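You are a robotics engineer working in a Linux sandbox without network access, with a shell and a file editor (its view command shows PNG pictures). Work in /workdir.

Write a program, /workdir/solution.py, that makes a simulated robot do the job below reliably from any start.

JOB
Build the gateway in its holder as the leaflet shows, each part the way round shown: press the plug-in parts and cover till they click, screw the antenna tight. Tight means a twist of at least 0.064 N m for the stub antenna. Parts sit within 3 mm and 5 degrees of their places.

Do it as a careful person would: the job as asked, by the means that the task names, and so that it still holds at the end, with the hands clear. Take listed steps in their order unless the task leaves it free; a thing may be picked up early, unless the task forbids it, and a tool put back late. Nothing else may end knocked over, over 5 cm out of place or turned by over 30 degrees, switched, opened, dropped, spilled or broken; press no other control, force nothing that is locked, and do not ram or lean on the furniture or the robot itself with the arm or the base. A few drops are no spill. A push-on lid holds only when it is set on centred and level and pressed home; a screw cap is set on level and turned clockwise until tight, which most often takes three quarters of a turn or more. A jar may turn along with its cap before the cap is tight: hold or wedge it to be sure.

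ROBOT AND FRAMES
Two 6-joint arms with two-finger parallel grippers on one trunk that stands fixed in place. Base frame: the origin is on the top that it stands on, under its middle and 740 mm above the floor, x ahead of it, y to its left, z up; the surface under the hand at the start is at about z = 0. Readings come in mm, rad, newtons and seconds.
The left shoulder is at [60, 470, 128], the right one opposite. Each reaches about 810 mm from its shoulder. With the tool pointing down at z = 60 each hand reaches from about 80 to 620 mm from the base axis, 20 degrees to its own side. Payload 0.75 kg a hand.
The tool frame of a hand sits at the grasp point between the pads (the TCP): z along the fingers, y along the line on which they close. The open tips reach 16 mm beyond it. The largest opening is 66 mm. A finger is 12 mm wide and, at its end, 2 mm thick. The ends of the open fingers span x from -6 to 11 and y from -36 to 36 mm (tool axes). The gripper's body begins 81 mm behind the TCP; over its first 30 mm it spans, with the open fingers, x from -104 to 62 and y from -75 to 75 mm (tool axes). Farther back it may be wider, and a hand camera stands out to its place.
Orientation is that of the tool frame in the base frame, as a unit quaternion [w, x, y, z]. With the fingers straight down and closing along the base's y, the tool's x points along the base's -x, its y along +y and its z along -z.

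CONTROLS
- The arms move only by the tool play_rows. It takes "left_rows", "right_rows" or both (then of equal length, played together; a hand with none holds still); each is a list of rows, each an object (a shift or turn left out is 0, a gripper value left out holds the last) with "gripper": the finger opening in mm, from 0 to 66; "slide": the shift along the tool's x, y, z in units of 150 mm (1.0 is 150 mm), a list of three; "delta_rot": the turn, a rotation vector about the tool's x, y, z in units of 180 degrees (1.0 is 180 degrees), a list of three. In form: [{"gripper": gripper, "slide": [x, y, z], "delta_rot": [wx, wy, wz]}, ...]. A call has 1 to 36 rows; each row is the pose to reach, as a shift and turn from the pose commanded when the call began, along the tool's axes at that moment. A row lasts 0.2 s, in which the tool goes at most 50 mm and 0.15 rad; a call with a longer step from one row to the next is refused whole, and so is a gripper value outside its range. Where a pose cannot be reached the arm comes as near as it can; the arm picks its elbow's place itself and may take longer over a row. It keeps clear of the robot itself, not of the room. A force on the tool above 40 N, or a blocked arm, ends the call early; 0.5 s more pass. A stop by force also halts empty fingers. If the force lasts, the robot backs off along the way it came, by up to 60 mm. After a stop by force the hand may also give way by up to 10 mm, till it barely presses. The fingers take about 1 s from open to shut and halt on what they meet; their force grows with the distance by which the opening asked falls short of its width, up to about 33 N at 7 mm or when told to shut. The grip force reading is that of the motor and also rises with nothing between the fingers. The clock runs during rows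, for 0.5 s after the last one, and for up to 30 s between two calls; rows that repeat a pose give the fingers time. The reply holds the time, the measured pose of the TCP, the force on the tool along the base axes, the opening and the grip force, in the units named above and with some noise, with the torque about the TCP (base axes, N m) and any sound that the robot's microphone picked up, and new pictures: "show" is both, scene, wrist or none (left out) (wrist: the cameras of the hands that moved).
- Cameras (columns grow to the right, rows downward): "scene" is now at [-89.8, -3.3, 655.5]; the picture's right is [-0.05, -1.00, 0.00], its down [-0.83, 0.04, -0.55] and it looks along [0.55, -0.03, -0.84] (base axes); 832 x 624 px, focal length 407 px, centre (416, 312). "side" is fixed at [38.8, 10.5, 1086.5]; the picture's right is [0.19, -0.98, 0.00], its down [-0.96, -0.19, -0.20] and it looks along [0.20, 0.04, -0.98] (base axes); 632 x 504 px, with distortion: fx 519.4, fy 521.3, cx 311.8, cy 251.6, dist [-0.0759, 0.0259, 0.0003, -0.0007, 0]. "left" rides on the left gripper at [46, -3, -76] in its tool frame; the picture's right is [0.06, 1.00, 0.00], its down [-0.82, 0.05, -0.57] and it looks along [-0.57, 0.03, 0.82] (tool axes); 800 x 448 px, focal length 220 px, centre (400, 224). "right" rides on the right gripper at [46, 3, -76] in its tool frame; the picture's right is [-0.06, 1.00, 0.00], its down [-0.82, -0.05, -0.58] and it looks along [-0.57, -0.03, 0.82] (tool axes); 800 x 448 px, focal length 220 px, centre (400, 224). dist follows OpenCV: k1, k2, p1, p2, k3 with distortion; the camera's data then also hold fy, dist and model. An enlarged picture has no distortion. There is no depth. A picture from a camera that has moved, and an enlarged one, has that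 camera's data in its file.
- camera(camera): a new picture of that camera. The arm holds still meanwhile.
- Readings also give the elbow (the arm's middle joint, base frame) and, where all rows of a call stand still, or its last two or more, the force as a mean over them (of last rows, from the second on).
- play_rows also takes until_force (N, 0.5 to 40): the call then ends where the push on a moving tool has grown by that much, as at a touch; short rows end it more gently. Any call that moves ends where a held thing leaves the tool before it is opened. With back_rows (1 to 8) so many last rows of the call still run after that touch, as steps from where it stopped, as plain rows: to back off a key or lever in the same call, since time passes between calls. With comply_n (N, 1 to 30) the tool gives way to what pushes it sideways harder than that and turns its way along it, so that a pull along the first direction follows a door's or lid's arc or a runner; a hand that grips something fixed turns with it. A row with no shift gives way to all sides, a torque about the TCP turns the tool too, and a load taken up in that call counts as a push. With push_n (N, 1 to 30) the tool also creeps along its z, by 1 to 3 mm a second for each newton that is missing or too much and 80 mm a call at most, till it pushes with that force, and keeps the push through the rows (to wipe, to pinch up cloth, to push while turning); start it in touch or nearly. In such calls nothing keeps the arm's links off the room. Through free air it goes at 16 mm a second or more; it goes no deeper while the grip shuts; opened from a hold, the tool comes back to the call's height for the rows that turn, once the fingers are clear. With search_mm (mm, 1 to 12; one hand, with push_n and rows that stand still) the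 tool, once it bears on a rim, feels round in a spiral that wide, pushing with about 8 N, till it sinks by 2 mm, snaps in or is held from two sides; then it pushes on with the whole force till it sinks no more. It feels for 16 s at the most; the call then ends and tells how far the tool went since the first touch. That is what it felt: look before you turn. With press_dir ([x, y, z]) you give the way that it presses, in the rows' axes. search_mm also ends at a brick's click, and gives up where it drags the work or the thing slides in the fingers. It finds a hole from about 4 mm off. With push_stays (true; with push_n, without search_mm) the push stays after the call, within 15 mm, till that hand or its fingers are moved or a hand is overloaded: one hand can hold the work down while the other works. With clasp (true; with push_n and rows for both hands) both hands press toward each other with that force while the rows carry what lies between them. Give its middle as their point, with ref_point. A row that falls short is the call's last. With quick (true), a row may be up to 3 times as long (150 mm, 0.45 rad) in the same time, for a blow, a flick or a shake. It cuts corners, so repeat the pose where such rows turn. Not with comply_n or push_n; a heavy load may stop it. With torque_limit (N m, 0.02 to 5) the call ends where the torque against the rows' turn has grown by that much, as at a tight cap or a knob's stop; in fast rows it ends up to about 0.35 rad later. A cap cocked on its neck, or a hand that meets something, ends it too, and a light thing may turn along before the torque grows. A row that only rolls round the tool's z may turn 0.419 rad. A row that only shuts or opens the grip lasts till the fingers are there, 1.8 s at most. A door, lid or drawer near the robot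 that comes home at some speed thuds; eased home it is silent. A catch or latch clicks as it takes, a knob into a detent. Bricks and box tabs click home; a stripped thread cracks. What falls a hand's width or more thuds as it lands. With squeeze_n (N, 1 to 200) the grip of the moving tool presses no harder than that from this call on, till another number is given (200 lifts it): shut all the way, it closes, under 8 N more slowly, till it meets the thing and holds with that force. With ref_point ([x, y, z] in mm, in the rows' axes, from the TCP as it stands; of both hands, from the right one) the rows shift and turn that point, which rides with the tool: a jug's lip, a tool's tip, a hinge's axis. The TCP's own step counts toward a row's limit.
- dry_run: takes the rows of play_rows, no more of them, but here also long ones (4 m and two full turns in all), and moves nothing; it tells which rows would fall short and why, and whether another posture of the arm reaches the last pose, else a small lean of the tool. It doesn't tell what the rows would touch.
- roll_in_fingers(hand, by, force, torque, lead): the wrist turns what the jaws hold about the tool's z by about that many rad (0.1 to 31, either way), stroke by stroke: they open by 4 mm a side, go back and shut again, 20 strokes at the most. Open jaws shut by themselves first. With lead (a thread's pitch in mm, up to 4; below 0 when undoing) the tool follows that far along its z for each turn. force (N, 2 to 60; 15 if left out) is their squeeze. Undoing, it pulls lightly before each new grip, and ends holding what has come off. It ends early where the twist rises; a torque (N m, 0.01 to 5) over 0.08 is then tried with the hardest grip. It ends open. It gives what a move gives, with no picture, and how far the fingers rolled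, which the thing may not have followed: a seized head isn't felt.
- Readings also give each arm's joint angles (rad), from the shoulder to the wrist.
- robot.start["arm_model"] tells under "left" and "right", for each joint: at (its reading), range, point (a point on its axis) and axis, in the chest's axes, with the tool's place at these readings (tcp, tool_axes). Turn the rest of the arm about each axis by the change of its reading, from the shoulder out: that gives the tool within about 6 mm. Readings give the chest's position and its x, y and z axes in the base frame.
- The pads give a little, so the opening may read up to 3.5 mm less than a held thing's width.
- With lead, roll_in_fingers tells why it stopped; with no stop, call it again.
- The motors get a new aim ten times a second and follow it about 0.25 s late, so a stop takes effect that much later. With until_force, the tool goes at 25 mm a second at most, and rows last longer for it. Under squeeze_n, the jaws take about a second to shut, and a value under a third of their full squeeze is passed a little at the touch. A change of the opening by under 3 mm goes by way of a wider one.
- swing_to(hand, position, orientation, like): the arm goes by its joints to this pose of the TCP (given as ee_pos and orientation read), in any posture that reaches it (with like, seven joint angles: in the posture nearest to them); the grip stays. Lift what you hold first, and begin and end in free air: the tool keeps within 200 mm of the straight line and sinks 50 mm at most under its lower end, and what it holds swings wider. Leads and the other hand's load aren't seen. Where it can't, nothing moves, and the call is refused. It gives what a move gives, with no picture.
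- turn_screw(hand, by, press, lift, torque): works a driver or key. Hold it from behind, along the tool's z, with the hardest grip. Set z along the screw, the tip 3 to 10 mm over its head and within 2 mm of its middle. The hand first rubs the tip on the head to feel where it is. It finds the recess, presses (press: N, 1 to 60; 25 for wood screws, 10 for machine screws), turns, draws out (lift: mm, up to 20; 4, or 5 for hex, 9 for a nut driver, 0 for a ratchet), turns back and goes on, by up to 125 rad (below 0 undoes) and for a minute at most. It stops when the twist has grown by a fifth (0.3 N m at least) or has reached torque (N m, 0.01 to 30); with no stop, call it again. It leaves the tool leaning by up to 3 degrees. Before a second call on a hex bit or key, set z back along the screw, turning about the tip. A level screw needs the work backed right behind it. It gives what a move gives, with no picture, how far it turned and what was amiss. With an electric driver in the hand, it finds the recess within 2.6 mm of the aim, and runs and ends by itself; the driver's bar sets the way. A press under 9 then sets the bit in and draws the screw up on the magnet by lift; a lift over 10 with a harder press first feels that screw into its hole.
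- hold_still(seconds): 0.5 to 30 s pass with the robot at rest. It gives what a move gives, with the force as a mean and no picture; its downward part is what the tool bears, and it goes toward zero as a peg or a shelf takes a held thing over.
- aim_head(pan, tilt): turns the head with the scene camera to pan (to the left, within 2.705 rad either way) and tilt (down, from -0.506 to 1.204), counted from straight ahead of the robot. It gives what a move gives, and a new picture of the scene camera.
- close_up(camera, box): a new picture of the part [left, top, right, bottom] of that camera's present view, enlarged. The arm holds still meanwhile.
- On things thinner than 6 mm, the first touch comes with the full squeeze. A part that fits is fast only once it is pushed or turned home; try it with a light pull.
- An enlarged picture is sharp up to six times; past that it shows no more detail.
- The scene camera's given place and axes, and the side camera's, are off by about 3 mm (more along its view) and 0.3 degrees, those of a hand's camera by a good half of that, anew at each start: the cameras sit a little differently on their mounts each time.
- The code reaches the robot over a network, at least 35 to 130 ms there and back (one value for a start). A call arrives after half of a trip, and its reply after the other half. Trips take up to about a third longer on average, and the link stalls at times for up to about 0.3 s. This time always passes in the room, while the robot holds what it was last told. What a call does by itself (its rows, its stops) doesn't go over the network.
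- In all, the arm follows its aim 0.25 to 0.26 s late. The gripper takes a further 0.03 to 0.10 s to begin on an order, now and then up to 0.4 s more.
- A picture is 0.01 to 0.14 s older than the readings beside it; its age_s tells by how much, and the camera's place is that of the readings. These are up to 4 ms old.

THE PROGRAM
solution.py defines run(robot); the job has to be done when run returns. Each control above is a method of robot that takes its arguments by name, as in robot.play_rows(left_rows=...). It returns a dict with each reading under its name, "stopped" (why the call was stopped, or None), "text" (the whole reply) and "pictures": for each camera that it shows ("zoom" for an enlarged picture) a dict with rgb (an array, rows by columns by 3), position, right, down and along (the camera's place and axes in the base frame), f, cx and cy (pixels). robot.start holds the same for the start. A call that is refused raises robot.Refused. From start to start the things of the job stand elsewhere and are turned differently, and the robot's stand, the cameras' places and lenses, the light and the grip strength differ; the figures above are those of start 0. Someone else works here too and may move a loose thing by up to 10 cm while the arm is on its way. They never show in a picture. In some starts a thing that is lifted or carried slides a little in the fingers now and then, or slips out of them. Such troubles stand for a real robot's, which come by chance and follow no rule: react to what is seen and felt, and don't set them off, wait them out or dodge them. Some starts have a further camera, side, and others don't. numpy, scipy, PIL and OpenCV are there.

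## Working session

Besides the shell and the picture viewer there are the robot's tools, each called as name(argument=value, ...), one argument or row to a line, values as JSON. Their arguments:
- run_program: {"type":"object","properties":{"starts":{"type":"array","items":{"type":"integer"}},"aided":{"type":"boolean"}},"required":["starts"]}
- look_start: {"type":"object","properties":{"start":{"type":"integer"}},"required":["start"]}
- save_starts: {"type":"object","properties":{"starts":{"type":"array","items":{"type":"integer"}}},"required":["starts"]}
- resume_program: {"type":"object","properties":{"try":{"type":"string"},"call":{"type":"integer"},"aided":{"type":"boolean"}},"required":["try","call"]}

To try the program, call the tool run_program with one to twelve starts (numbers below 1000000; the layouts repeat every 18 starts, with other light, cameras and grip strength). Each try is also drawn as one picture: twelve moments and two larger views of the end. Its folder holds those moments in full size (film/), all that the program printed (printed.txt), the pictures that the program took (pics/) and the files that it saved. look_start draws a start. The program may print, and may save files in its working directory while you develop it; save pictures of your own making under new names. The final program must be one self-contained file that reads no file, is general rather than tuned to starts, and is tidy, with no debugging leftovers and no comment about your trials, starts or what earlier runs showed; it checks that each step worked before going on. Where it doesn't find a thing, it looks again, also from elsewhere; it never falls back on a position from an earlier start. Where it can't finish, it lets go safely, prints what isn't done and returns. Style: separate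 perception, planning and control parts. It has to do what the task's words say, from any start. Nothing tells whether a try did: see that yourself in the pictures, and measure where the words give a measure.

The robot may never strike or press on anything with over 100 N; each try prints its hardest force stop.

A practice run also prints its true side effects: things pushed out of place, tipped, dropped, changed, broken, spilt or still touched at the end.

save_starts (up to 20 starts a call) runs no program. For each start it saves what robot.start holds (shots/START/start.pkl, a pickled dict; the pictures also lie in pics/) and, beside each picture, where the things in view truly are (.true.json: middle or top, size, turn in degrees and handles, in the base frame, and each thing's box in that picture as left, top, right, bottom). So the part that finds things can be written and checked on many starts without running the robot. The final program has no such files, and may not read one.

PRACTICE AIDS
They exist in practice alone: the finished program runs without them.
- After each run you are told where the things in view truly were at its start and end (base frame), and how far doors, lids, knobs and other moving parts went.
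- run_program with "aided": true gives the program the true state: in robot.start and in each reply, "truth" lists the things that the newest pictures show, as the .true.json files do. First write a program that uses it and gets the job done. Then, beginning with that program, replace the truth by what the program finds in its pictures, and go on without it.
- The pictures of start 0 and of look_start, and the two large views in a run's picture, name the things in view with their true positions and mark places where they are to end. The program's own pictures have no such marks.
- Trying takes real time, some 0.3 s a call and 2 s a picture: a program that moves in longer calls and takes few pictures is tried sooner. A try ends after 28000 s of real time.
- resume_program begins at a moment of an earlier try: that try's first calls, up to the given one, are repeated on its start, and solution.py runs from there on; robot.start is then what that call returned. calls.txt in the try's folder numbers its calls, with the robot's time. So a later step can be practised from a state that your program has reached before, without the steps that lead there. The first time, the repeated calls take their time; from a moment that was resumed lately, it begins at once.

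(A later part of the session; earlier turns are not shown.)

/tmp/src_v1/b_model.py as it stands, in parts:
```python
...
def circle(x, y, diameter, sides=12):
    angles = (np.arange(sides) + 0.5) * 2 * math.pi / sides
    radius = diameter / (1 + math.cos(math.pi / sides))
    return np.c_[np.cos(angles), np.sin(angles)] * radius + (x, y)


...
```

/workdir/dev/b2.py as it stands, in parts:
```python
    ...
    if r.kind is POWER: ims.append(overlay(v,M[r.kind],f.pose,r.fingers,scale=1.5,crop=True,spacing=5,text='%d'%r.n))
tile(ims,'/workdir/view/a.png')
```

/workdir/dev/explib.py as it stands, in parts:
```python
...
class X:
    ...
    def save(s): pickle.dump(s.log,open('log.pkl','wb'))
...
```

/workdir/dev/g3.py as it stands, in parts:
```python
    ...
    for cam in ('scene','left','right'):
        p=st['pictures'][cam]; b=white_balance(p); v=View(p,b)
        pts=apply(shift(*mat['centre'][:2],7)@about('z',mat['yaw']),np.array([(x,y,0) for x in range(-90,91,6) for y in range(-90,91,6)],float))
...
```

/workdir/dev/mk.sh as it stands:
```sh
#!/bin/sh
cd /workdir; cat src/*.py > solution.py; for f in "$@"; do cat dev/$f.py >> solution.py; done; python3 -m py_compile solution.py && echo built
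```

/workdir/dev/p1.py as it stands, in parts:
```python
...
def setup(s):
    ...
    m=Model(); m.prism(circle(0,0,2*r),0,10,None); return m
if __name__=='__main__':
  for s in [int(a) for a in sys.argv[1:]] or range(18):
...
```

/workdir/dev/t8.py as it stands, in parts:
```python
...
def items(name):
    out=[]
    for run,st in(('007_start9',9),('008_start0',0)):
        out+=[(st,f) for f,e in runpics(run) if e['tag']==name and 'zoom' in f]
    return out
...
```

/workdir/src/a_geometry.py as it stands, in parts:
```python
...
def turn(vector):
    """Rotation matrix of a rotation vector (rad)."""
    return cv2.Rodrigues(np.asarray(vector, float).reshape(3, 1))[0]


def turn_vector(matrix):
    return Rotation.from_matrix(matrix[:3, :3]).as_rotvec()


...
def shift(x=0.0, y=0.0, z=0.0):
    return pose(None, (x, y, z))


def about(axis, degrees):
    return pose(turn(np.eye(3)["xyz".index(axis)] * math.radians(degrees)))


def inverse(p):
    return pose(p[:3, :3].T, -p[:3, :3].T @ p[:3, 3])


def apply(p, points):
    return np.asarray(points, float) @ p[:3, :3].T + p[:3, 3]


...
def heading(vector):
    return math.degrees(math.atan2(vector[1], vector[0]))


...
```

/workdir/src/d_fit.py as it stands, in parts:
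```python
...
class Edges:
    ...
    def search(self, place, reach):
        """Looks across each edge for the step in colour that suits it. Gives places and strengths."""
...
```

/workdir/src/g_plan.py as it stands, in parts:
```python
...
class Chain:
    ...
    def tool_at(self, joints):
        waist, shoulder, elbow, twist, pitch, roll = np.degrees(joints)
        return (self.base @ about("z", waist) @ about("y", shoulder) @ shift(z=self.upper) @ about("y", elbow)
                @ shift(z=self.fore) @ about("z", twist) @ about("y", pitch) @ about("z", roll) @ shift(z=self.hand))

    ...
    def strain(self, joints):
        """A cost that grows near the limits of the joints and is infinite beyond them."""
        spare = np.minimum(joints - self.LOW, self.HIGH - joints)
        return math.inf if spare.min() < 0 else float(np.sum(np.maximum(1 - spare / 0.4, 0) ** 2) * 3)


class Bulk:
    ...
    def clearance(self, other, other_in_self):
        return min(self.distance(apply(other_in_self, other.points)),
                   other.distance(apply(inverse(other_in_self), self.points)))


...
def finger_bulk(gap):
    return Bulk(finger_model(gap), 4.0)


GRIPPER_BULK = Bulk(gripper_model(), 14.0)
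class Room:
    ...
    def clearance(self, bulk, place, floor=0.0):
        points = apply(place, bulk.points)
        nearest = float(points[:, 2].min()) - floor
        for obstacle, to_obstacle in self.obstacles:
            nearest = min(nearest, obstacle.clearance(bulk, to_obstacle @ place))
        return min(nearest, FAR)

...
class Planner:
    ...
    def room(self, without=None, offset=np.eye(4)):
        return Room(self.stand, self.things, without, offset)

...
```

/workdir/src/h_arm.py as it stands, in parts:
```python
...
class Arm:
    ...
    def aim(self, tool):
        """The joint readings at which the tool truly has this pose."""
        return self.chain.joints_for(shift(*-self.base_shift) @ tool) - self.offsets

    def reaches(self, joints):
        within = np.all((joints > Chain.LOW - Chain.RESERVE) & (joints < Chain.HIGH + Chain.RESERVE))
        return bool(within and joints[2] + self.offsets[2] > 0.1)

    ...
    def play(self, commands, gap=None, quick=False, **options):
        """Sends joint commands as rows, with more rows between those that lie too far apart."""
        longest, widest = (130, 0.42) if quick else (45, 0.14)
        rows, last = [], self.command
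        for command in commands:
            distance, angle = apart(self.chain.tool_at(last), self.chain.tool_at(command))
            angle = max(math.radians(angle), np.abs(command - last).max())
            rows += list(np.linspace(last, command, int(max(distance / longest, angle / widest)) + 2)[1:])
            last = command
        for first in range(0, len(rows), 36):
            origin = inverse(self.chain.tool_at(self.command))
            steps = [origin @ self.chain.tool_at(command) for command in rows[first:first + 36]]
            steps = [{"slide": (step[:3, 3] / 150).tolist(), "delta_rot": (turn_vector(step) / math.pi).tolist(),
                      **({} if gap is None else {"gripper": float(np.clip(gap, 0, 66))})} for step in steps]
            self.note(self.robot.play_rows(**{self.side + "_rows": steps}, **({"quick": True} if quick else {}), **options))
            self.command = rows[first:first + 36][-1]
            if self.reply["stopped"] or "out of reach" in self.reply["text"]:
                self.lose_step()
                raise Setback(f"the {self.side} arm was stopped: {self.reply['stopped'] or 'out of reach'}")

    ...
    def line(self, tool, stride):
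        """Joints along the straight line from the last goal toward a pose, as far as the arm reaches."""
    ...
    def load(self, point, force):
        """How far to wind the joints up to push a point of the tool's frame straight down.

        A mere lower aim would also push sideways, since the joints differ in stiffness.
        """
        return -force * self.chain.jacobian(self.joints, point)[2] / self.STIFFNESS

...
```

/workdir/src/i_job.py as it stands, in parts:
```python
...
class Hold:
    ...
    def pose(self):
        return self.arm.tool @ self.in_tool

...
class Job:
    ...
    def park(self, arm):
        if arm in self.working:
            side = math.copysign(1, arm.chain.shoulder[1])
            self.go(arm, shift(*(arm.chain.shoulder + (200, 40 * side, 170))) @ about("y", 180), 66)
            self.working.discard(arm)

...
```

```bash
cd /workdir && cat > dev/x10.py <<'EOF'


def _dry(arm, path):
    origin = inverse(arm.chain.tool_at(arm.command))
    steps = [origin @ arm.chain.tool_at(q) for q in path]
    rows = [{"slide": (s[:3, 3] / 150).tolist(), "delta_rot": (turn_vector(s) / math.pi).tolist()} for s in steps]
    return arm.robot.dry_run(**{arm.side + "_rows": rows})
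def run(robot):
    import pickle, time
    j = Job(robot); arm = j.arms[1]; j.park(arm); j.park(j.arms[0])
    sh = arm.chain.shoulder; out = []
    t0 = time.time()
    for r in (130, 150, 170, 190, 210, 240):
        for tilt in (-50, -35, -20, -10, 0, 15):
            for yaw in (0, 45, 90, 135, 180):
                for z in (25,):
                    tool = shift(sh[0] + r, sh[1], z) @ about('y', -tilt) @ about('z', yaw if yaw < 180 else 165) @ about('y', 180)
                    q = arm.aim(tool)
                    if not arm.reaches(q): print(r, tilt, yaw, 'beyond', q.round(2)); continue
                    hi = arm.aim(shift(sh[0] + 260, sh[1], 130) @ about('z', yaw if yaw < 180 else 165) @ about('y', 180))
                    path = list(np.linspace(arm.command, hi, 6)[1:]) + list(np.linspace(hi, q, 6)[1:])
                    rep = _dry(arm, path)
                    if not out: print({k: v for k, v in rep.items() if k != 'pictures'})
                    out.append((r, tilt, yaw, z, q, rep['text']))
                    print(r, tilt, yaw, q.round(2), rep['text'].replace('\n', ' / ')[:400])
    print(time.time() - t0)
    pickle.dump(out, open('dry.pkl', 'wb'))
EOF
dev/mk.sh x10
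```

```text
built
```

run_program(
  starts=[4],
  aided=true,
)

```text
start 4: the program ran to its end; ended at 31 s after 184 calls; force stops 0; side effects: none; picture: runs/037_start4/film.png
truly, at the start (base frame, mm): main board middle [61.0, 110.0, 16.0], turned -172.0 degrees; radio module middle [346.0, -386.0, 7.0], turned -26.0 degrees; input module middle [63.0, -316.0, 11.0], turned -167.0 degrees; relay middle [69.0, -107.0, 14.0], turned 54.0 degrees; relay middle [360.0, 116.0, 8.0], turned -94.0 degrees; backup cell middle [363.0, 9.0, 7.0], turned -84.0 degrees; gateway cover middle [301.0, 302.0, 19.0], turned -132.0 degrees; signal terminal middle [73.0, 18.0, 13.0], turned 87.0 degrees; power terminal middle [149.0, -322.0, 8.0], turned 95.0 degrees; stub antenna middle [242.0, -260.0, 35.0], turned -86.0 degrees; gateway housing middle [229.0, 50.0, 16.0], turned -90.0 degrees; gateway leaflet middle [550.0, 60.0, 133.0], turned -79.0 degrees; kitting mat middle [162.0, -190.0, 8.0], turned -86.0 degrees
truly, at the end (base frame, mm): main board middle [61.0, 110.0, 16.0], turned -172.0 degrees; radio module middle [346.0, -386.0, 7.0], turned -26.0 degrees; input module middle [63.0, -316.0, 11.0], turned -167.0 degrees; relay middle [69.0, -107.0, 14.0], turned 54.0 degrees; relay middle [360.0, 116.0, 8.0], turned -94.0 degrees; backup cell middle [363.0, 9.0, 7.0], turned -84.0 degrees; gateway cover middle [301.0, 302.0, 19.0], turned -132.0 degrees; signal terminal middle [73.0, 18.0, 13.0], turned 87.0 degrees; power terminal middle [149.0, -322.0, 8.0], turned 95.0 degrees; stub antenna middle [242.0, -260.0, 35.0], turned -86.0 degrees; kitting mat middle [162.0, -190.0, 8.0], turned -86.0 degrees
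0.8  -2.88] every row is in reach
210 15 0 [ 0.   -0.18  2.53 -0.    0.53  0.  ] every row is in reach
210 15 45 [ 0.   -0.18  2.53  0.    0.53 -0.79] every row is in reach
210 15 90 [ 0.   -0.18  2.53  0.    0.53 -1.57] every row is in reach
210 15 135 [ 0.   -0.18  2.53  0.    0.53 -2.36] every row is in reach
210 15 180 [ 0.   -0.18  2.53 -0.    0.53 -2.88] every row is in reach
240 -50 0 [0.   0.65 1.73 0.   1.63 0.  ] every row is in reach
240 -50 45 [ 0.    0.65  1.73  0.    1.63 -0.79] every row is in reach
240 -50 90 [ 0.    0.65  1.73  0.    1.63 -1.57] every row is in reach
240 -50 135 [ 0.    0.65  1.73  0.    1.63 -2.36] every row is in reach
240 -50 180 [ 0.    0.65  1.73  0.    1.63 -2.88] every row is in reach
240 -35 0 [0.   0.48 1.87 0.   1.4  0.  ] every row is in reach
240 -35 45 [ 0.    0.48  1.87  0.    1.4  -0.79] every row is in reach
240 -35 90 [ 0.    0.48  1.87  0.    1.4  -1.57] every row is in reach
240 -35 135 [ 0.    0.48  1.87  0.    1.4  -2.36] every row is in reach
240 -35 180 [ 0.    0.48  1.87  0.    1.4  -2.88] every row is in reach
240 -20 0 [0.   0.3  2.03 0.   1.16 0.  ] every row is in reach
240 -20 45 [ 0.    0.3   2.03  0.    1.16 -0.79] every row is in reach
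240 -20 90 [ 0.    0.3   2.03  0.    1.16 -1.57] every row is in reach
240 -20 135 [ 0.    0.3   2.03  0.    1.16 -2.36] every row is in reach
240 -20 180 [ 0.    0.3   2.03  0.    1.16 -2.88] every row is in reach
240 -10 0 [0.   0.19 2.14 0.   0.98 0.  ] every row is in reach
240 -10 45 [ 0.    0.19  2.14  0.    0.98 -0.79] every row is in reach
240 -10 90 [ 0.    0.19  2.14  0.    0.98 -1.57] every row is in reach
240 -10 135 [ 0.    0.19  2.14  0.    0.98 -2.36] every row is in reach
240 -10 180 [ 0.    0.19  2.14  0.    0.98 -2.88] every row is in reach
240 0 0 [ 0.    0.08  2.26 -0.    0.8   0.  ] every row is in reach
240 0 45 [ 0.    0.08  2.26  0.    0.8  -0.79] every row is in reach
240 0 90 [ 0.    0.08  2.26  0.    0.8  -1.57] every row is in reach
240 0 135 [ 0.    0.08  2.26  0.    0.8  -2.36] every row is in reach
240 0 180 [ 0.    0.08  2.26  0.    0.8  -2.88] every row is in reach
240 15 0 [ 0.   -0.07  2.44 -0.    0.51  0.  ] every row is in reach
240 15 45 [ 0.   -0.07  2.44  0.    0.51 -0.79] every row is in reach
240 15 90 [ 0.   -0.07  2.44  0.    0.51 -1.57] every row is in reach
240 15 135 [ 0.   -0.07  2.44  0.    0.51 -2.36] every row is in reach
240 15 180 [ 0.   -0.07  2.44  0.    0.51 -2.88] every row is in reach
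38.18410611152649
```

```bash
cd /workdir && head -1 runs/037_start4/printed.txt | cut -c1-600; grep -v "every row is in reach" runs/037_start4/printed.txt | cut -c1-330 | head -70
```

```text
{'stopped': None, 'text': 'every row is in reach', 'every row is in reach': '', 'truth': [{'name': 'main board', 'centre': [61.0, 110.0, 16.0], 'size': [147.0, 77.0, 32.0], 'yaw': -172.0, 'tilt': 0, 'foot_top_z': [0.0, 32.0]}, {'name': 'radio module', 'centre': [346.0, -386.0, 7.0], 'size': [46.0, 32.0, 14.0], 'yaw': -26.0, 'tilt': 0, 'foot_top_z': [0.0, 14.0]}, {'name': 'input module', 'centre': [63.0, -316.0, 11.0], 'size': [46.0, 32.0, 14.0], 'yaw': -167.0, 'tilt': 13, 'foot_top_z': [0.0, 22.0]}, {'name': 'relay', 'centre': [69.0, -107.0, 14.0], 'size': [20.0, 13.0, 16.0], 'yaw': 54.0, 'til
130 -50 45 [ 0.    0.42  2.17  0.    1.43 -0.79] right hand would fall short: row 10 (row 10: the arm would meet the robot's body; short by 14.0 mm and 0.07 rad; no clear posture reaches the last pose from here; it does with the tool turned by [0.244, 0.367, -0.279] rad about the base axes)
130 -50 90 [ 0.    0.42  2.17  0.    1.43 -1.57] right hand would fall short: row 10 (row 10: the arm would meet the robot's body; short by 17.0 mm and 0.105 rad; no clear posture reaches the last pose from here)
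130 -50 135 [ 0.    0.42  2.17  0.    1.43 -2.36] right hand would fall short: row 10 (row 10: the arm would meet the robot's body; short by 14.0 mm and 0.07 rad; no clear posture reaches the last pose from here; it does with the tool turned by [-0.244, 0.367, 0.279] rad about the base axes)
130 -35 45 [ 0.    0.21  2.28  0.    1.26 -0.79] right hand would fall short: row 10 (row 10: the arm would meet the robot's body; short by 17.0 mm and 0.07 rad; no clear posture reaches the last pose from here)
130 -35 90 [ 0.    0.21  2.28  0.    1.26 -1.57] right hand would fall short: row 10 (row 10: the arm would meet the robot's body; short by 21.0 mm and 0.07 rad; no clear posture reaches the last pose from here)
130 -35 135 [ 0.    0.21  2.28  0.    1.26 -2.36] right hand would fall short: row 10 (row 10: the arm would meet the robot's body; short by 13.0 mm and 0.052 rad; no clear posture reaches the last pose from here)
130 -20 45 [ 0.   -0.01  2.41  0.    1.09 -0.79] right hand would fall short: row 10 (row 10: the arm would meet the robot's body; short by 24.0 mm and 0.052 rad; no clear posture reaches the last pose from here)
130 -20 90 [ 0.   -0.01  2.41  0.    1.09 -1.57] right hand would fall short: row 10 (row 10: the arm would meet the robot's body; short by 30.0 mm and 0.052 rad; no clear posture reaches the last pose from here)
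130 -20 135 [ 0.   -0.01  2.41  0.    1.09 -2.36] right hand would fall short: row 10 (row 10: the arm would meet the robot's body; short by 27.0 mm and 0.052 rad; no clear posture reaches the last pose from here)
130 -10 45 [ 0.   -0.17  2.51  0.    0.98 -0.79] right hand would fall short: row 10 (row 10: the arm would meet the robot's body; short by 33.0 mm and 0.035 rad; no clear posture reaches the last pose from here)
130 -10 90 [ 0.   -0.17  2.51  0.    0.98 -1.57] right hand would fall short: row 10 (row 10: the arm would meet the robot's body; short by 39.0 mm and 0.035 rad; no clear posture reaches the last pose from here)
130 -10 135 [ 0.   -0.17  2.51  0.    0.98 -2.36] right hand would fall short: row 10 (row 10: the arm would meet the robot's body; short by 36.0 mm and 0.035 rad; no clear posture reaches the last pose from here)
130 -10 180 [ 0.   -0.17  2.51  0.    0.98 -2.88] right hand would fall short: row 10 (row 10: the arm would meet the robot's body; short by 12.0 mm and 0.017 rad; no clear posture reaches the last pose from here; it does with the tool turned by [-0.122, 0.227, 0.017] rad about the base axes)
130 0 0 [ 0.   -0.33  2.6  -0.    0.87  0.  ] right hand would fall short: row 10 (row 10: the arm would meet the robot's body; short by 10.0 mm and 0.0 rad; no clear posture reaches the last pose from here; it does with the tool turned by [-0.192, 0.192, 0.0] rad about the base axes)
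130 0 45 [ 0.   -0.33  2.6   0.    0.87 -0.79] right hand would fall short: row 9, 10 (row 9: the arm would meet the robot's body; short by 7.0 mm and 0.0 rad; no clear posture reaches the last pose from here)
130 0 90 [ 0.   -0.33  2.6   0.    0.87 -1.57] right hand would fall short: row 9, 10 (row 9: the arm would meet the robot's body; short by 10.0 mm and 0.0 rad; no clear posture reaches the last pose from here)
130 0 135 [ 0.   -0.33  2.6   0.    0.87 -2.36] right hand would fall short: row 9, 10 (row 9: the arm would meet the robot's body; short by 9.0 mm and 0.0 rad; no clear posture reaches the last pose from here)
130 0 180 [ 0.   -0.33  2.6   0.    0.87 -2.88] right hand would fall short: row 10 (row 10: the arm would meet the robot's body; short by 20.0 mm and 0.0 rad; no clear posture reaches the last pose from here; it does with the tool turned by [-0.262, 0.454, 0.0] rad about the base axes)
130 15 0 [ 0.   -0.61  2.75 -0.    0.74  0.  ] right hand would fall short: row 10 (row 10: the arm would meet the robot's body; short by 27.0 mm and 0.035 rad; no clear posture reaches the last pose from here; it does with the tool turned by [0.0, 0.524, 0.0] rad about the base axes)
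130 15 45 [ 0.   -0.61  2.75  0.    0.74 -0.79] right hand would fall short: row 9, 10 (row 9: the arm would meet the robot's body; short by 17.0 mm and 0.035 rad; no clear posture reaches the last pose from here)
130 15 90 [ 0.   -0.61  2.75  0.    0.74 -1.57] right hand would fall short: row 9, 10 (row 9: the arm would meet the robot's body; short by 22.0 mm and 0.035 rad; no clear posture reaches the last pose from here)
130 15 135 [ 0.   -0.61  2.75  0.    0.74 -2.36] right hand would fall short: row 9, 10 (row 9: the arm would meet the robot's body; short by 19.0 mm and 0.035 rad; no clear posture reaches the last pose from here)
130 15 180 [ 0.   -0.61  2.75  0.    0.74 -2.88] right hand would fall short: row 10 (row 10: the arm would meet the robot's body; short by 38.0 mm and 0.052 rad; no clear posture reaches the last pose from here)
150 -20 90 [ 0.    0.05  2.35  0.    1.09 -1.57] right hand would fall short: row 10 (row 10: the arm would meet the robot's body; short by 5.0 mm and 0.017 rad; no clear posture reaches the last pose from here; it does with the tool turned by [-0.175, 0.192, 0.07] rad about the base axes)
150 -10 45 [ 0.   -0.09  2.44  0.    0.96 -0.79] right hand would fall short: row 10 (row 10: the arm would meet the robot's body; short by 13.0 mm and 0.017 rad; no clear posture reaches the last pose from here; it does with the tool turned by [0.0, 0.262, 0.0] rad about the base axes)
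150 -10 90 [ 0.   -0.09  2.44  0.    0.96 -1.57] right hand would fall short: row 10 (row 10: the arm would meet the robot's body; short by 16.0 mm and 0.017 rad; no clear posture reaches the last pose from here; it does with the tool turned by [0.0, 0.262, 0.0] rad about the base axes)
150 -10 135 [ 0.   -0.09  2.44  0.    0.96 -2.36] right hand would fall short: row 10 (row 10: the arm would meet the robot's body; short by 14.0 mm and 0.017 rad; no clear posture reaches the last pose from here; it does with the tool turned by [-0.175, 0.192, 0.035] rad about the base axes)
150 0 45 [ 0.   -0.24  2.54  0.    0.84 -0.79] right hand would fall short: row 10 (row 10: the arm would meet the robot's body; short by 23.0 mm and 0.0 rad; no clear posture reaches the last pose from here; it does with the tool turned by [0.0, 0.524, 0.0] rad about the base axes)
150 0 90 [ 0.   -0.24  2.54  0.    0.84 -1.57] right hand would fall short: row 10 (row 10: the arm would meet the robot's body; short by 26.0 mm and 0.0 rad; no clear posture reaches the last pose from here; it does with the tool turned by [0.0, 0.524, 0.0] rad about the base axes)
150 0 135 [ 0.   -0.24  2.54  0.    0.84 -2.36] right hand would fall short: row 10 (row 10: the arm would meet the robot's body; short by 25.0 mm and 0.0 rad; no clear posture reaches the last pose from here; it does with the tool turned by [-0.367, 0.367, 0.0] rad about the base axes)
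150 15 0 [ 0.   -0.47  2.7  -0.    0.66  0.  ] right hand would fall short: row 10 (row 10: the arm would meet the robot's body; short by 9.0 mm and 0.017 rad; no clear posture reaches the last pose from here; it does with the tool turned by [-0.175, 0.192, -0.052] rad about the base axes)
150 15 45 [ 0.   -0.47  2.7   0.    0.66 -0.79] right hand would fall short: row 9, 10 (row 9: the arm would meet the robot's body; short by 7.0 mm and 0.017 rad; no clear posture reaches the last pose from here)
150 15 90 [ 0.   -0.47  2.7   0.    0.66 -1.57] right hand would fall short: row 9, 10 (row 9: the arm would meet the robot's body; short by 7.0 mm and 0.017 rad; no clear posture reaches the last pose from here)
150 15 135 [ 0.   -0.47  2.7   0.    0.66 -2.36] right hand would fall short: row 9, 10 (row 9: the arm would meet the robot's body; short by 7.0 mm and 0.017 rad; no clear posture reaches the last pose from here)
150 15 180 [ 0.   -0.47  2.7  -0.    0.66 -2.88] right hand would fall short: row 10 (row 10: the arm would meet the robot's body; short by 32.0 mm and 0.052 rad; no clear posture reaches the last pose from here; it does with the tool turned by [-0.244, 0.454, -0.07] rad about the base axes)
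170 0 135 [ 0.   -0.16  2.48  0.    0.82 -2.36] right hand would fall short: row 10 (row 10: the arm would meet the robot's body; short by 4.0 mm and 0.0 rad; no clear posture reaches the last pose from here; it does with the tool turned by [-0.192, 0.192, 0.0] rad about the base axes)
170 15 0 [ 0.   -0.36  2.65 -0.    0.6   0.  ] right hand would fall short: row 10 (row 10: the arm would meet the robot's body; short by 8.0 mm and 0.017 rad; no clear posture reaches the last pose from here; it does with the tool turned by [-0.175, 0.192, -0.052] rad about the base axes)
170 15 45 [ 0.   -0.36  2.65  0.    0.6  -0.79] right hand would fall short: row 10 (row 10: the arm would meet the robot's body; short by 16.0 mm and 0.035 rad; no clear posture reaches the last pose from here; it does with the tool turned by [-0.349, 0.367, -0.087] rad about the base axes)
170 15 90 [ 0.   -0.36  2.65  0.    0.6  -1.57] right hand would fall short: row 10 (row 10: the arm would meet the robot's body; short by 20.0 mm and 0.035 rad; no clear posture reaches the last pose from here; it does with the tool turned by [-0.349, 0.367, -0.087] rad about the base axes)
170 15 135 [ 0.   -0.36  2.65  0.    0.6  -2.36] right hand would fall short: row 10 (row 10: the arm would meet the robot's body; short by 18.0 mm and 0.035 rad; no clear posture reaches the last pose from here; it does with the tool turned by [-0.349, 0.367, -0.087] rad about the base axes)
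170 15 180 [ 0.   -0.36  2.65 -0.    0.6  -2.88] right hand would fall short: row 10 (row 10: the arm would meet the robot's body; short by 20.0 mm and 0.035 rad; no clear posture reaches the last pose from here; it does with the tool turned by [-0.122, 0.227, -0.035] rad about the base axes)
190 15 90 [ 0.   -0.27  2.59  0.    0.55 -1.57] right hand would fall short: row 10 (row 10: the arm would meet the robot's body; short by 11.0 mm and 0.017 rad; no clear posture reaches the last pose from here; it does with the tool turned by [-0.175, 0.192, -0.052] rad about the base axes)
190 15 135 [ 0.   -0.27  2.59  0.    0.55 -2.36] right hand would fall short: row 10 (row 10: the arm would meet the robot's body; short by 3.0 mm and 0.0 rad; no clear posture reaches the last pose from here; it does with the tool turned by [-0.175, 0.192, -0.052] rad about the base axes)
190 15 180 [ 0.   -0.27  2.59  0.    0.55 -2.88] right hand would fall short: row 10 (row 10: the arm would meet the robot's body; short by 7.0 mm and 0.017 rad; no clear posture reaches the last pose from here; it does with the tool turned by [-0.244, 0.07, -0.07] rad about the base axes)
38.18410611152649
```

```bash
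cd /workdir && cat > dev/x10.py <<'EOF'


def _dry(arm, path):
    origin = inverse(arm.chain.tool_at(arm.command))
    steps = [origin @ arm.chain.tool_at(q) for q in path]
    rows = [{"slide": (s[:3, 3] / 150).tolist(), "delta_rot": (turn_vector(s) / math.pi).tolist()} for s in steps]
    return arm.robot.dry_run(**{arm.side + "_rows": rows})
def run(robot):
    import pickle, time
    j = Job(robot); j.park(j.arms[1]); j.park(j.arms[0])
    rng = np.random.default_rng(0); out = []
    t0 = time.time()
    while len(out) < 900:
        arm = j.arms[len(out) % 2]; sh = arm.chain.shoulder; sg = -np.sign(sh[1])
        mast = len(out) >= 650
        az = rng.uniform(-40, 115) * sg
        r, z = rng.uniform(100, 230), rng.choice([rng.uniform(15, 70), rng.uniform(15, 160)])
        p = np.r_[sh[:2], z] + about('z', az)[:3, 0] * r
        if mast:
            p = np.array([rng.uniform(-10, 130), rng.uniform(-160, 160), z]); az = heading(p - sh)
            if np.linalg.norm(p[:2]) < 55: continue
        tilt = rng.uniform(0, 55) * rng.uniform(.3, 1); d = rng.uniform(0, 360)
        R = about('z', az) @ pose(turn(about('z', d)[:3, 0] * math.radians(tilt))) @ about('z', rng.uniform(-165, 165)) @ about('y', 180)
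        tool = pose(R, p); q = arm.aim(tool)
        if arm.chain.strain(q) == math.inf: continue
        if mast and j.planner.room().clearance(GRIPPER_BULK, tool) < -10: continue
        hi = arm.aim(shift(*(np.r_[sh[:2], 150] + about('z', az)[:3, 0] * (300 if not mast else 250))) @ about('z', az) @ about('y', 180)); hi[5] = q[5]
        path = list(np.linspace(arm.command, hi, 8)[1:]) + list(np.linspace(hi, q, 8)[1:])
        try: rep = _dry(arm, path)
        except robot.Refused as e: print(e); continue
        out.append((arm.side, q, rep['text']))
    print(time.time() - t0)
    pickle.dump(out, open('dry.pkl', 'wb'))
EOF
dev/mk.sh x10
```

```text
built
```

run_program(
  starts=[4],
  aided=true,
)

```text
start 4: the program ran to its end; ended at 121 s after 904 calls; force stops 0; side effects: none; picture: runs/038_start4/film.png
truly, at the start (base frame, mm): main board middle [61.0, 110.0, 16.0], turned -172.0 degrees; radio module middle [346.0, -386.0, 7.0], turned -26.0 degrees; input module middle [63.0, -316.0, 11.0], turned -167.0 degrees; relay middle [69.0, -107.0, 14.0], turned 54.0 degrees; relay middle [360.0, 116.0, 8.0], turned -94.0 degrees; backup cell middle [363.0, 9.0, 7.0], turned -84.0 degrees; gateway cover middle [301.0, 302.0, 19.0], turned -132.0 degrees; signal terminal middle [73.0, 18.0, 13.0], turned 87.0 degrees; power terminal middle [149.0, -322.0, 8.0], turned 95.0 degrees; stub antenna middle [242.0, -260.0, 35.0], turned -86.0 degrees; gateway housing middle [229.0, 50.0, 16.0], turned -90.0 degrees; gateway leaflet middle [550.0, 60.0, 133.0], turned -79.0 degrees; kitting mat middle [162.0, -190.0, 8.0], turned -86.0 degrees
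truly, at the end (base frame, mm): main board middle [61.0, 110.0, 16.0], turned -172.0 degrees; radio module middle [346.0, -386.0, 7.0], turned -26.0 degrees; input module middle [63.0, -316.0, 11.0], turned -167.0 degrees; relay middle [69.0, -107.0, 14.0], turned 54.0 degrees; relay middle [360.0, 116.0, 8.0], turned -94.0 degrees; backup cell middle [363.0, 9.0, 7.0], turned -84.0 degrees; gateway cover middle [301.0, 302.0, 19.0], turned -132.0 degrees; signal terminal middle [73.0, 18.0, 13.0], turned 87.0 degrees; power terminal middle [149.0, -322.0, 8.0], turned 95.0 degrees; stub antenna middle [242.0, -260.0, 35.0], turned -86.0 degrees; kitting mat middle [162.0, -190.0, 8.0], turned -86.0 degrees
230.49334406852722
```

```bash
cd /workdir/dev && cat > g4.py <<'EOF'
from p1 import *
import re, collections
D=pickle.load(open('/workdir/runs/038_start4/dry.pkl','rb')); j,bare=setup(4); A={a.side:a for a in j.arms}
rows=[]
for side,q,t in D:
    m=re.search(r'fall short: row ([\d, ]+) \(',t); bad=[int(x) for x in m.group(1).split(',')] if m else []
    why=re.search(r'row \d+: ([^;]*);',t); sb=re.search(r'short by ([\d.]+) mm',t)
    rows.append((A[side],q,14 in bad,bad,why and why.group(1),sb and float(sb.group(1))))
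if __name__=='__main__':
  print(collections.Counter((i>=650,r[2],r[4]) for i,r in enumerate(rows)))
  G=GRIPPER_BULK.points; F=finger_bulk(40).points
  def seg(P,a,b):
    t=np.clip((P-a)@(b-a)/((b-a)@(b-a)),0,1); return np.linalg.norm(P-a-t[:,None]*(b-a),axis=1).min()
  X=[]
  for arm,q,bad,*_ in rows:
    c=arm.chain; T=c.tool_at(q); el=(c.base@about('z',math.degrees(q[0]))@about('y',math.degrees(q[1]))@shift(z=c.upper))[:3,3]
    P=apply(T,G); s=c.shoulder
    X.append((seg(P,s,el),seg(P,s*(1,1,0),s),seg(apply(T,F),s*(1,1,0),s),j.planner.room().obstacles[0][0].clearance(GRIPPER_BULK,T),j.planner.room().obstacles[0][0].clearance(finger_bulk(66),T),bad))
  X=np.array(X,float)
  import matplotlib; matplotlib.use('Agg'); import matplotlib.pyplot as plt
  f,ax=plt.subplots(1,3,figsize=(16,6))
  a=X[:650]; ax[0].scatter(a[:,0],a[:,1],c=a[:,-1],cmap='bwr',s=8); ax[0].set_xlabel('upper'); ax[0].set_ylabel('base')
  ax[1].scatter(a[:,0],a[:,2],c=a[:,-1],cmap='bwr',s=8)
  a=X[650:]; ax[2].scatter(a[:,3]+np.random.rand(len(a)),a[:,4]+np.random.rand(len(a)),c=a[:,-1],cmap='bwr',s=8)
  plt.tight_layout(); plt.savefig('/workdir/view/a.png')
EOF
python3 g4.py; cat plot.py
```

```text
Counter({(False, False, None): 365, (False, True, "the arm would meet the robot's body"): 207, (True, False, None): 138, (False, True, 'joint 6 at its end (1 is at the shoulder)'): 68, (True, True, 'joint 6 at its end (1 is at the shoulder)'): 59, (True, True, "the arm would meet the robot's body"): 49, (False, False, 'joint 6 at its end (1 is at the shoulder)'): 10, (True, False, 'joint 6 at its end (1 is at the shoulder)'): 4})
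import numpy as np, cv2
def panel(series,W=780,H=230,title='',x=None):
    im=np.full((H,W,3),255,np.uint8); a=np.concatenate([np.asarray(s) for s,_ in series]); lo,hi=a.min(),a.max(); hi+=1e-9
    step=10**np.floor(np.log10((hi-lo)/2)); 
    if (hi-lo)/step>10: step*=2
    Y=lambda v:int(H-12-(v-lo)/(hi-lo)*(H-24))
    for g in np.arange(np.ceil(lo/step)*step,hi,step):
        cv2.line(im,(0,Y(g)),(W,Y(g)),(220,220,220)); cv2.putText(im,'%g'%round(g,6),(0,Y(g)),0,.35,(0,0,0))
    for s,c in series:
        xs=np.arange(len(s)) if x is None else np.asarray(x); xs=30+(xs-xs.min())/max(np.ptp(xs),1e-9)*(W-40)
        pts=[(int(u),Y(v)) for u,v in zip(xs,s)]
        for p,q in zip(pts,pts[1:]): cv2.line(im,p,q,c,1,cv2.LINE_AA)
        for p in pts: cv2.circle(im,p,2,c,-1)
    cv2.putText(im,title,(W//2,14),0,.5,(0,0,0)); cv2.rectangle(im,(0,0),(W-1,H-1),(0,0,0)); return im
K,B,R_,G=(0,0,0),(0,0,255),(255,0,0),(0,150,0)Traceback (most recent call last):
  File "/workdir/dev/g4.py", line 20, in <module>
    import matplotlib; matplotlib.use('Agg'); import matplotlib.pyplot as plt
    ^^^^^^^^^^^^^^^^^
ModuleNotFoundError: No module named 'matplotlib'
```

```bash
cd /workdir/dev && cat > g5.py <<'EOF'
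from g4 import *
np.set_printoptions(precision=2,suppress=True,linewidth=200)
k=0
for (arm,q,bad,rowsbad,why,sb),d in zip(rows,D):
    if why and 'joint 6' in why and k<25: k+=1; print(arm.side,q,rowsbad,sb,d[2][-90:])
st=pickle.load(open('/workdir/shots/4/start.pkl','rb')); print(st['arm_model']['right']['range'])
EOF
python3 g5.py
```

```text
left [ 0.28  0.19  2.28  0.39  1.04 -2.57] [7, 8] 5.0 houlder); short by 5.0 mm and 0.646 rad; another posture of the arm reaches the last pose)
left [-1.54 -0.4   2.46 -0.12  1.3   2.69] [5, 6, 7, 8, 9, 10, 11, 12, 13, 14] 18.0 oulder); short by 18.0 mm and 1.187 rad; no clear posture reaches the last pose from here)
right [-0.26  0.13  2.33  0.72  0.97  2.83] [12, 13, 14] 2.0 houlder); short by 2.0 mm and 0.436 rad; another posture of the arm reaches the last pose)
left [ 0.23 -0.02  2.43  0.19  0.98 -2.84] [7, 8, 9, 10, 11] 2.0 houlder); short by 2.0 mm and 0.384 rad; another posture of the arm reaches the last pose)
right [ 2.06  0.01  2.05 -0.08  1.33 -1.14] [9, 10, 11, 12, 13, 14] 5.0 houlder); short by 5.0 mm and 2.112 rad; another posture of the arm reaches the last pose)
left [-1.97 -0.16  2.49  0.21  0.96  2.41] [6, 7, 8, 9, 10, 11, 12, 13, 14] 18.0 oulder); short by 18.0 mm and 1.065 rad; another posture of the arm reaches the last pose)
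left [-1.79  0.39  2.02  0.13  1.27  2.01] [6, 7, 8, 9, 10, 11, 12, 13, 14] 21.0 oulder); short by 21.0 mm and 1.396 rad; another posture of the arm reaches the last pose)
right [ 1.25 -0.15  2.35  0.12  1.32 -2.26] [6, 7, 8, 9, 10, 11, 12, 13, 14] 17.0 oulder); short by 17.0 mm and 1.204 rad; no clear posture reaches the last pose from here)
left [-1.85 -0.35  2.14 -0.04  1.33  1.36] [7, 8, 9, 10, 11, 12, 13, 14] 29.0 oulder); short by 29.0 mm and 1.763 rad; another posture of the arm reaches the last pose)
left [-0.86 -0.4   2.54 -0.03  1.04  2.87] [6, 7, 8, 9, 10, 11, 12, 13, 14] 8.0 houlder); short by 8.0 mm and 0.716 rad; no clear posture reaches the last pose from here)
right [ 1.89 -0.16  2.48 -0.05  1.02 -2.64] [5, 6, 7, 8, 9, 10, 11, 12, 13, 14] 20.0  from here; it does with the tool turned by [-0.209, -0.157, 0.0] rad about the base axes)
left [-1.67 -0.63  2.51  0.04  1.05  2.1 ] [6, 7, 8, 9, 10, 11, 12, 13, 14] 19.0 from here; it does with the tool turned by [0.209, -0.157, 0.035] rad about the base axes)
right [ 2.16 -0.51  2.47 -0.35  0.98 -2.02] [6, 7, 8, 9, 10, 11, 12, 13, 14] 22.0 oulder); short by 22.0 mm and 1.396 rad; another posture of the arm reaches the last pose)
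right [ 1.55 -0.03  1.96  0.06  1.55 -2.07] [6, 7, 8, 9, 10, 11, 12, 13, 14] 20.0 oulder); short by 20.0 mm and 1.361 rad; another posture of the arm reaches the last pose)
left [-1.74 -0.42  2.21 -0.    1.17  2.59] [6, 7, 8, 9, 10, 11, 12, 13, 14] 15.0 oulder); short by 15.0 mm and 0.925 rad; another posture of the arm reaches the last pose)
left [-0.49 -0.23  2.33  0.04  1.06  2.68] [10, 11, 12, 13, 14] 2.0 houlder); short by 2.0 mm and 0.541 rad; another posture of the arm reaches the last pose)
right [ 1.61 -0.19  2.62 -0.65  0.52 -1.47] [11, 12, 13, 14] 5.0 rom here; it does with the tool turned by [-0.07, -0.227, -0.087] rad about the base axes)
left [-0.48 -0.02  2.63  1.27  0.61  1.96] [13, 14] 5.0 from here; it does with the tool turned by [-0.209, 0.471, 0.087] rad about the base axes)
left [-1.19 -0.25  2.63 -1.1   0.9   2.24] [6, 7, 8, 9, 10, 11, 12, 13] 20.0 oulder); short by 20.0 mm and 1.204 rad; another posture of the arm reaches the last pose)
right [ 1.92 -0.32  2.46  0.07  1.01 -1.2 ] [7, 8, 9, 10, 11, 14] 33.0 rom here; it does with the tool turned by [-0.384, -0.349, 0.035] rad about the base axes)
left [-1.47 -0.34  2.29 -0.28  1.62  1.79] [6, 7, 8, 9, 10, 11, 12, 13, 14] 27.0 oulder); short by 27.0 mm and 1.571 rad; another posture of the arm reaches the last pose)
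right [ 0.93 -0.04  2.25  0.33  1.63 -2.75] [6, 7, 8, 9, 10, 11, 12, 13, 14] 11.0 oulder); short by 11.0 mm and 0.803 rad; another posture of the arm reaches the last pose)
left [-1.1  -0.35  2.56 -0.36  0.89  2.88] [6, 7, 8, 9, 10, 11, 12, 13, 14] 10.0 rom here; it does with the tool turned by [0.209, -0.157, -0.017] rad about the base axes)
left [-1.32 -0.01  2.23  0.2   1.02  2.48] [7, 8, 9, 10, 11, 12, 13, 14] 9.0 houlder); short by 9.0 mm and 0.716 rad; another posture of the arm reaches the last pose)
left [-1.33 -0.19  2.47 -0.55  0.94  1.36] [7, 8] 28.0 houlder); short by 28.0 mm and 1.78 rad; another posture of the arm reaches the last pose)
[[-3.05433, 3.05433], [-1.81514, 1.22173], [0.0, 0.0], [0.03491, 3.10669], [-3.05433, 3.05433], [-1.8326, 2.19911], [-3.05433, 3.05433]]
```

```bash
cd /workdir/dev && python3 - <<'EOF'
s=open('g4.py').read()
s=s.replace("    rows.append((A[side]","    if not (why and 'joint 6' in why.group(1)): rows.append((A[side]").replace("sb and float(sb.group(1))))","sb and float(sb.group(1)),len(rows)))")
s=s[:s.index("  import matplotlib")]+'''  np.save('/tmp/X.npy',X)
  im=np.full((620,1560,3),255,np.uint8)
  far=np.array([np.linalg.norm((r[0].chain.tool_at(r[1])[:3,3]-r[0].chain.shoulder)[:2])>240 for r in rows])
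  for k,(sel,i,jj,sc) in enumerate(((~far,0,1,2.5),(~far,0,2,2.5),(far,3,4,12))):
    for g in range(0,250,10):
        cv2.line(im,(k*520+20+int(g*sc),0),(k*520+20+int(g*sc),600),(230,230,230)) if g*sc<500 else 0; cv2.line(im,(k*520+20,600-int(g*sc)),(k*520+520,600-int(g*sc)),(230,230,230))
        cv2.putText(im,str(g),(k*520,600-int(g*sc)),0,.3,(0,0,0)); cv2.putText(im,str(g),(k*520+15+int(g*sc),615),0,.3,(0,0,0)) if g*sc<500 else 0
    for x in X[sel]: cv2.circle(im,(k*520+20+int((x[i]+(k==2)*(10+np.random.rand()))*sc),600-int((x[jj]+(k==2)*(10+np.random.rand()))*sc)),2,(255,0,0) if x[-1] else (0,0,255),-1)
  Image.fromarray(im).save('/workdir/view/a.png')
'''
open('g4.py','w').write(s)
EOF
python3 g4.py
```

```text
Counter({(False, False, None): 425, (False, True, "the arm would meet the robot's body"): 225, (True, False, None): 78, (True, True, "the arm would meet the robot's body"): 31})
```

View /workdir/view/a.png

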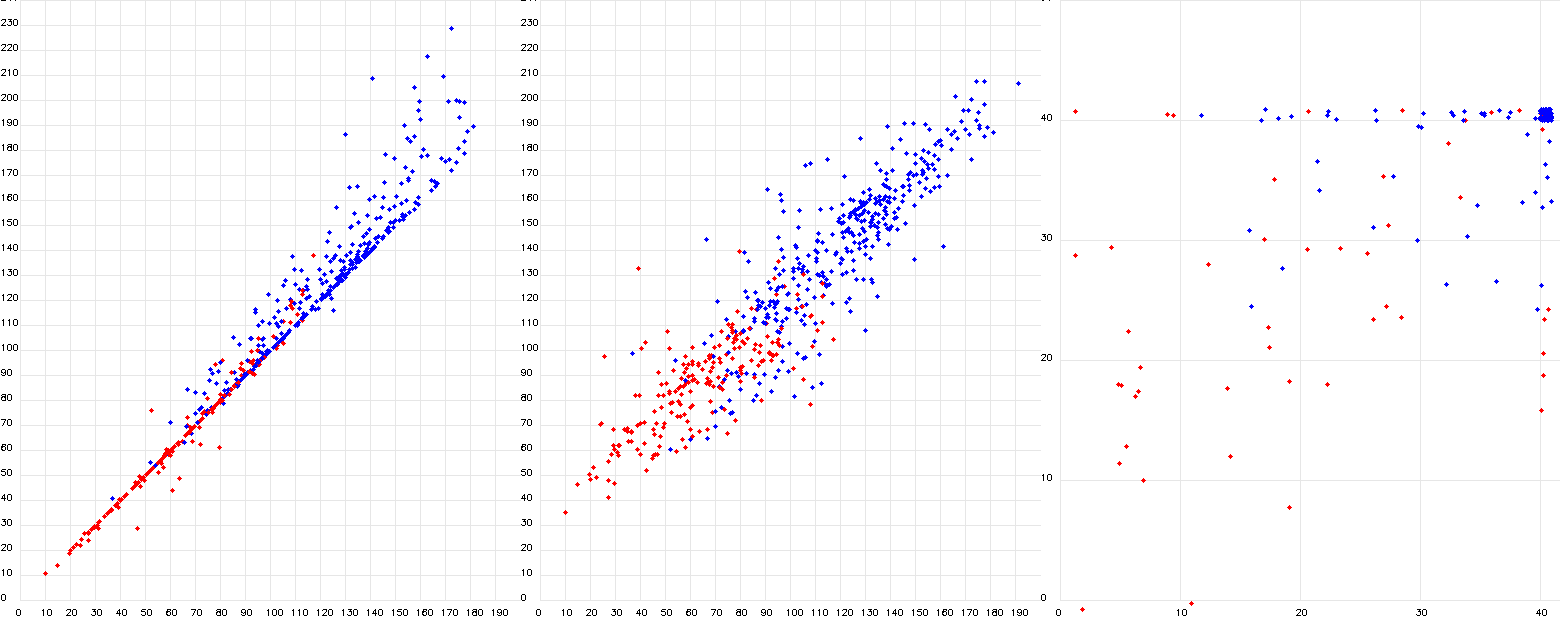

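```bash
cd /workdir/dev && cat > g5.py <<'EOF'
from g4 import *
o=[]
for arm,q,bad,*_ in rows:
    T=arm.chain.tool_at(q); P=apply(T,[(0,0,0),(0,0,-110)])[:,:2]
    o.append((np.linalg.norm(P-arm.chain.shoulder[:2],axis=1).min(),np.linalg.norm(P,axis=1).min(),bad))
o=np.array(o,float); b=o[o[:,2]>0]
print(np.sort(b[b[:,0]<260,0])[-8:],np.sort(b[b[:,0]>260,1])[-8:])
print(collections.Counter(('another' in t,'no clear' in t) for s,q,t in D if 'body' in t))
EOF
python3 g5.py
```

```text
[162.1  163.65 164.46 168.51 169.9  173.21 173.44 174.26] [107.89 108.78 110.58 117.08 117.18 121.52 128.21 151.06]
Counter({(False, True): 237, (True, False): 19})
```

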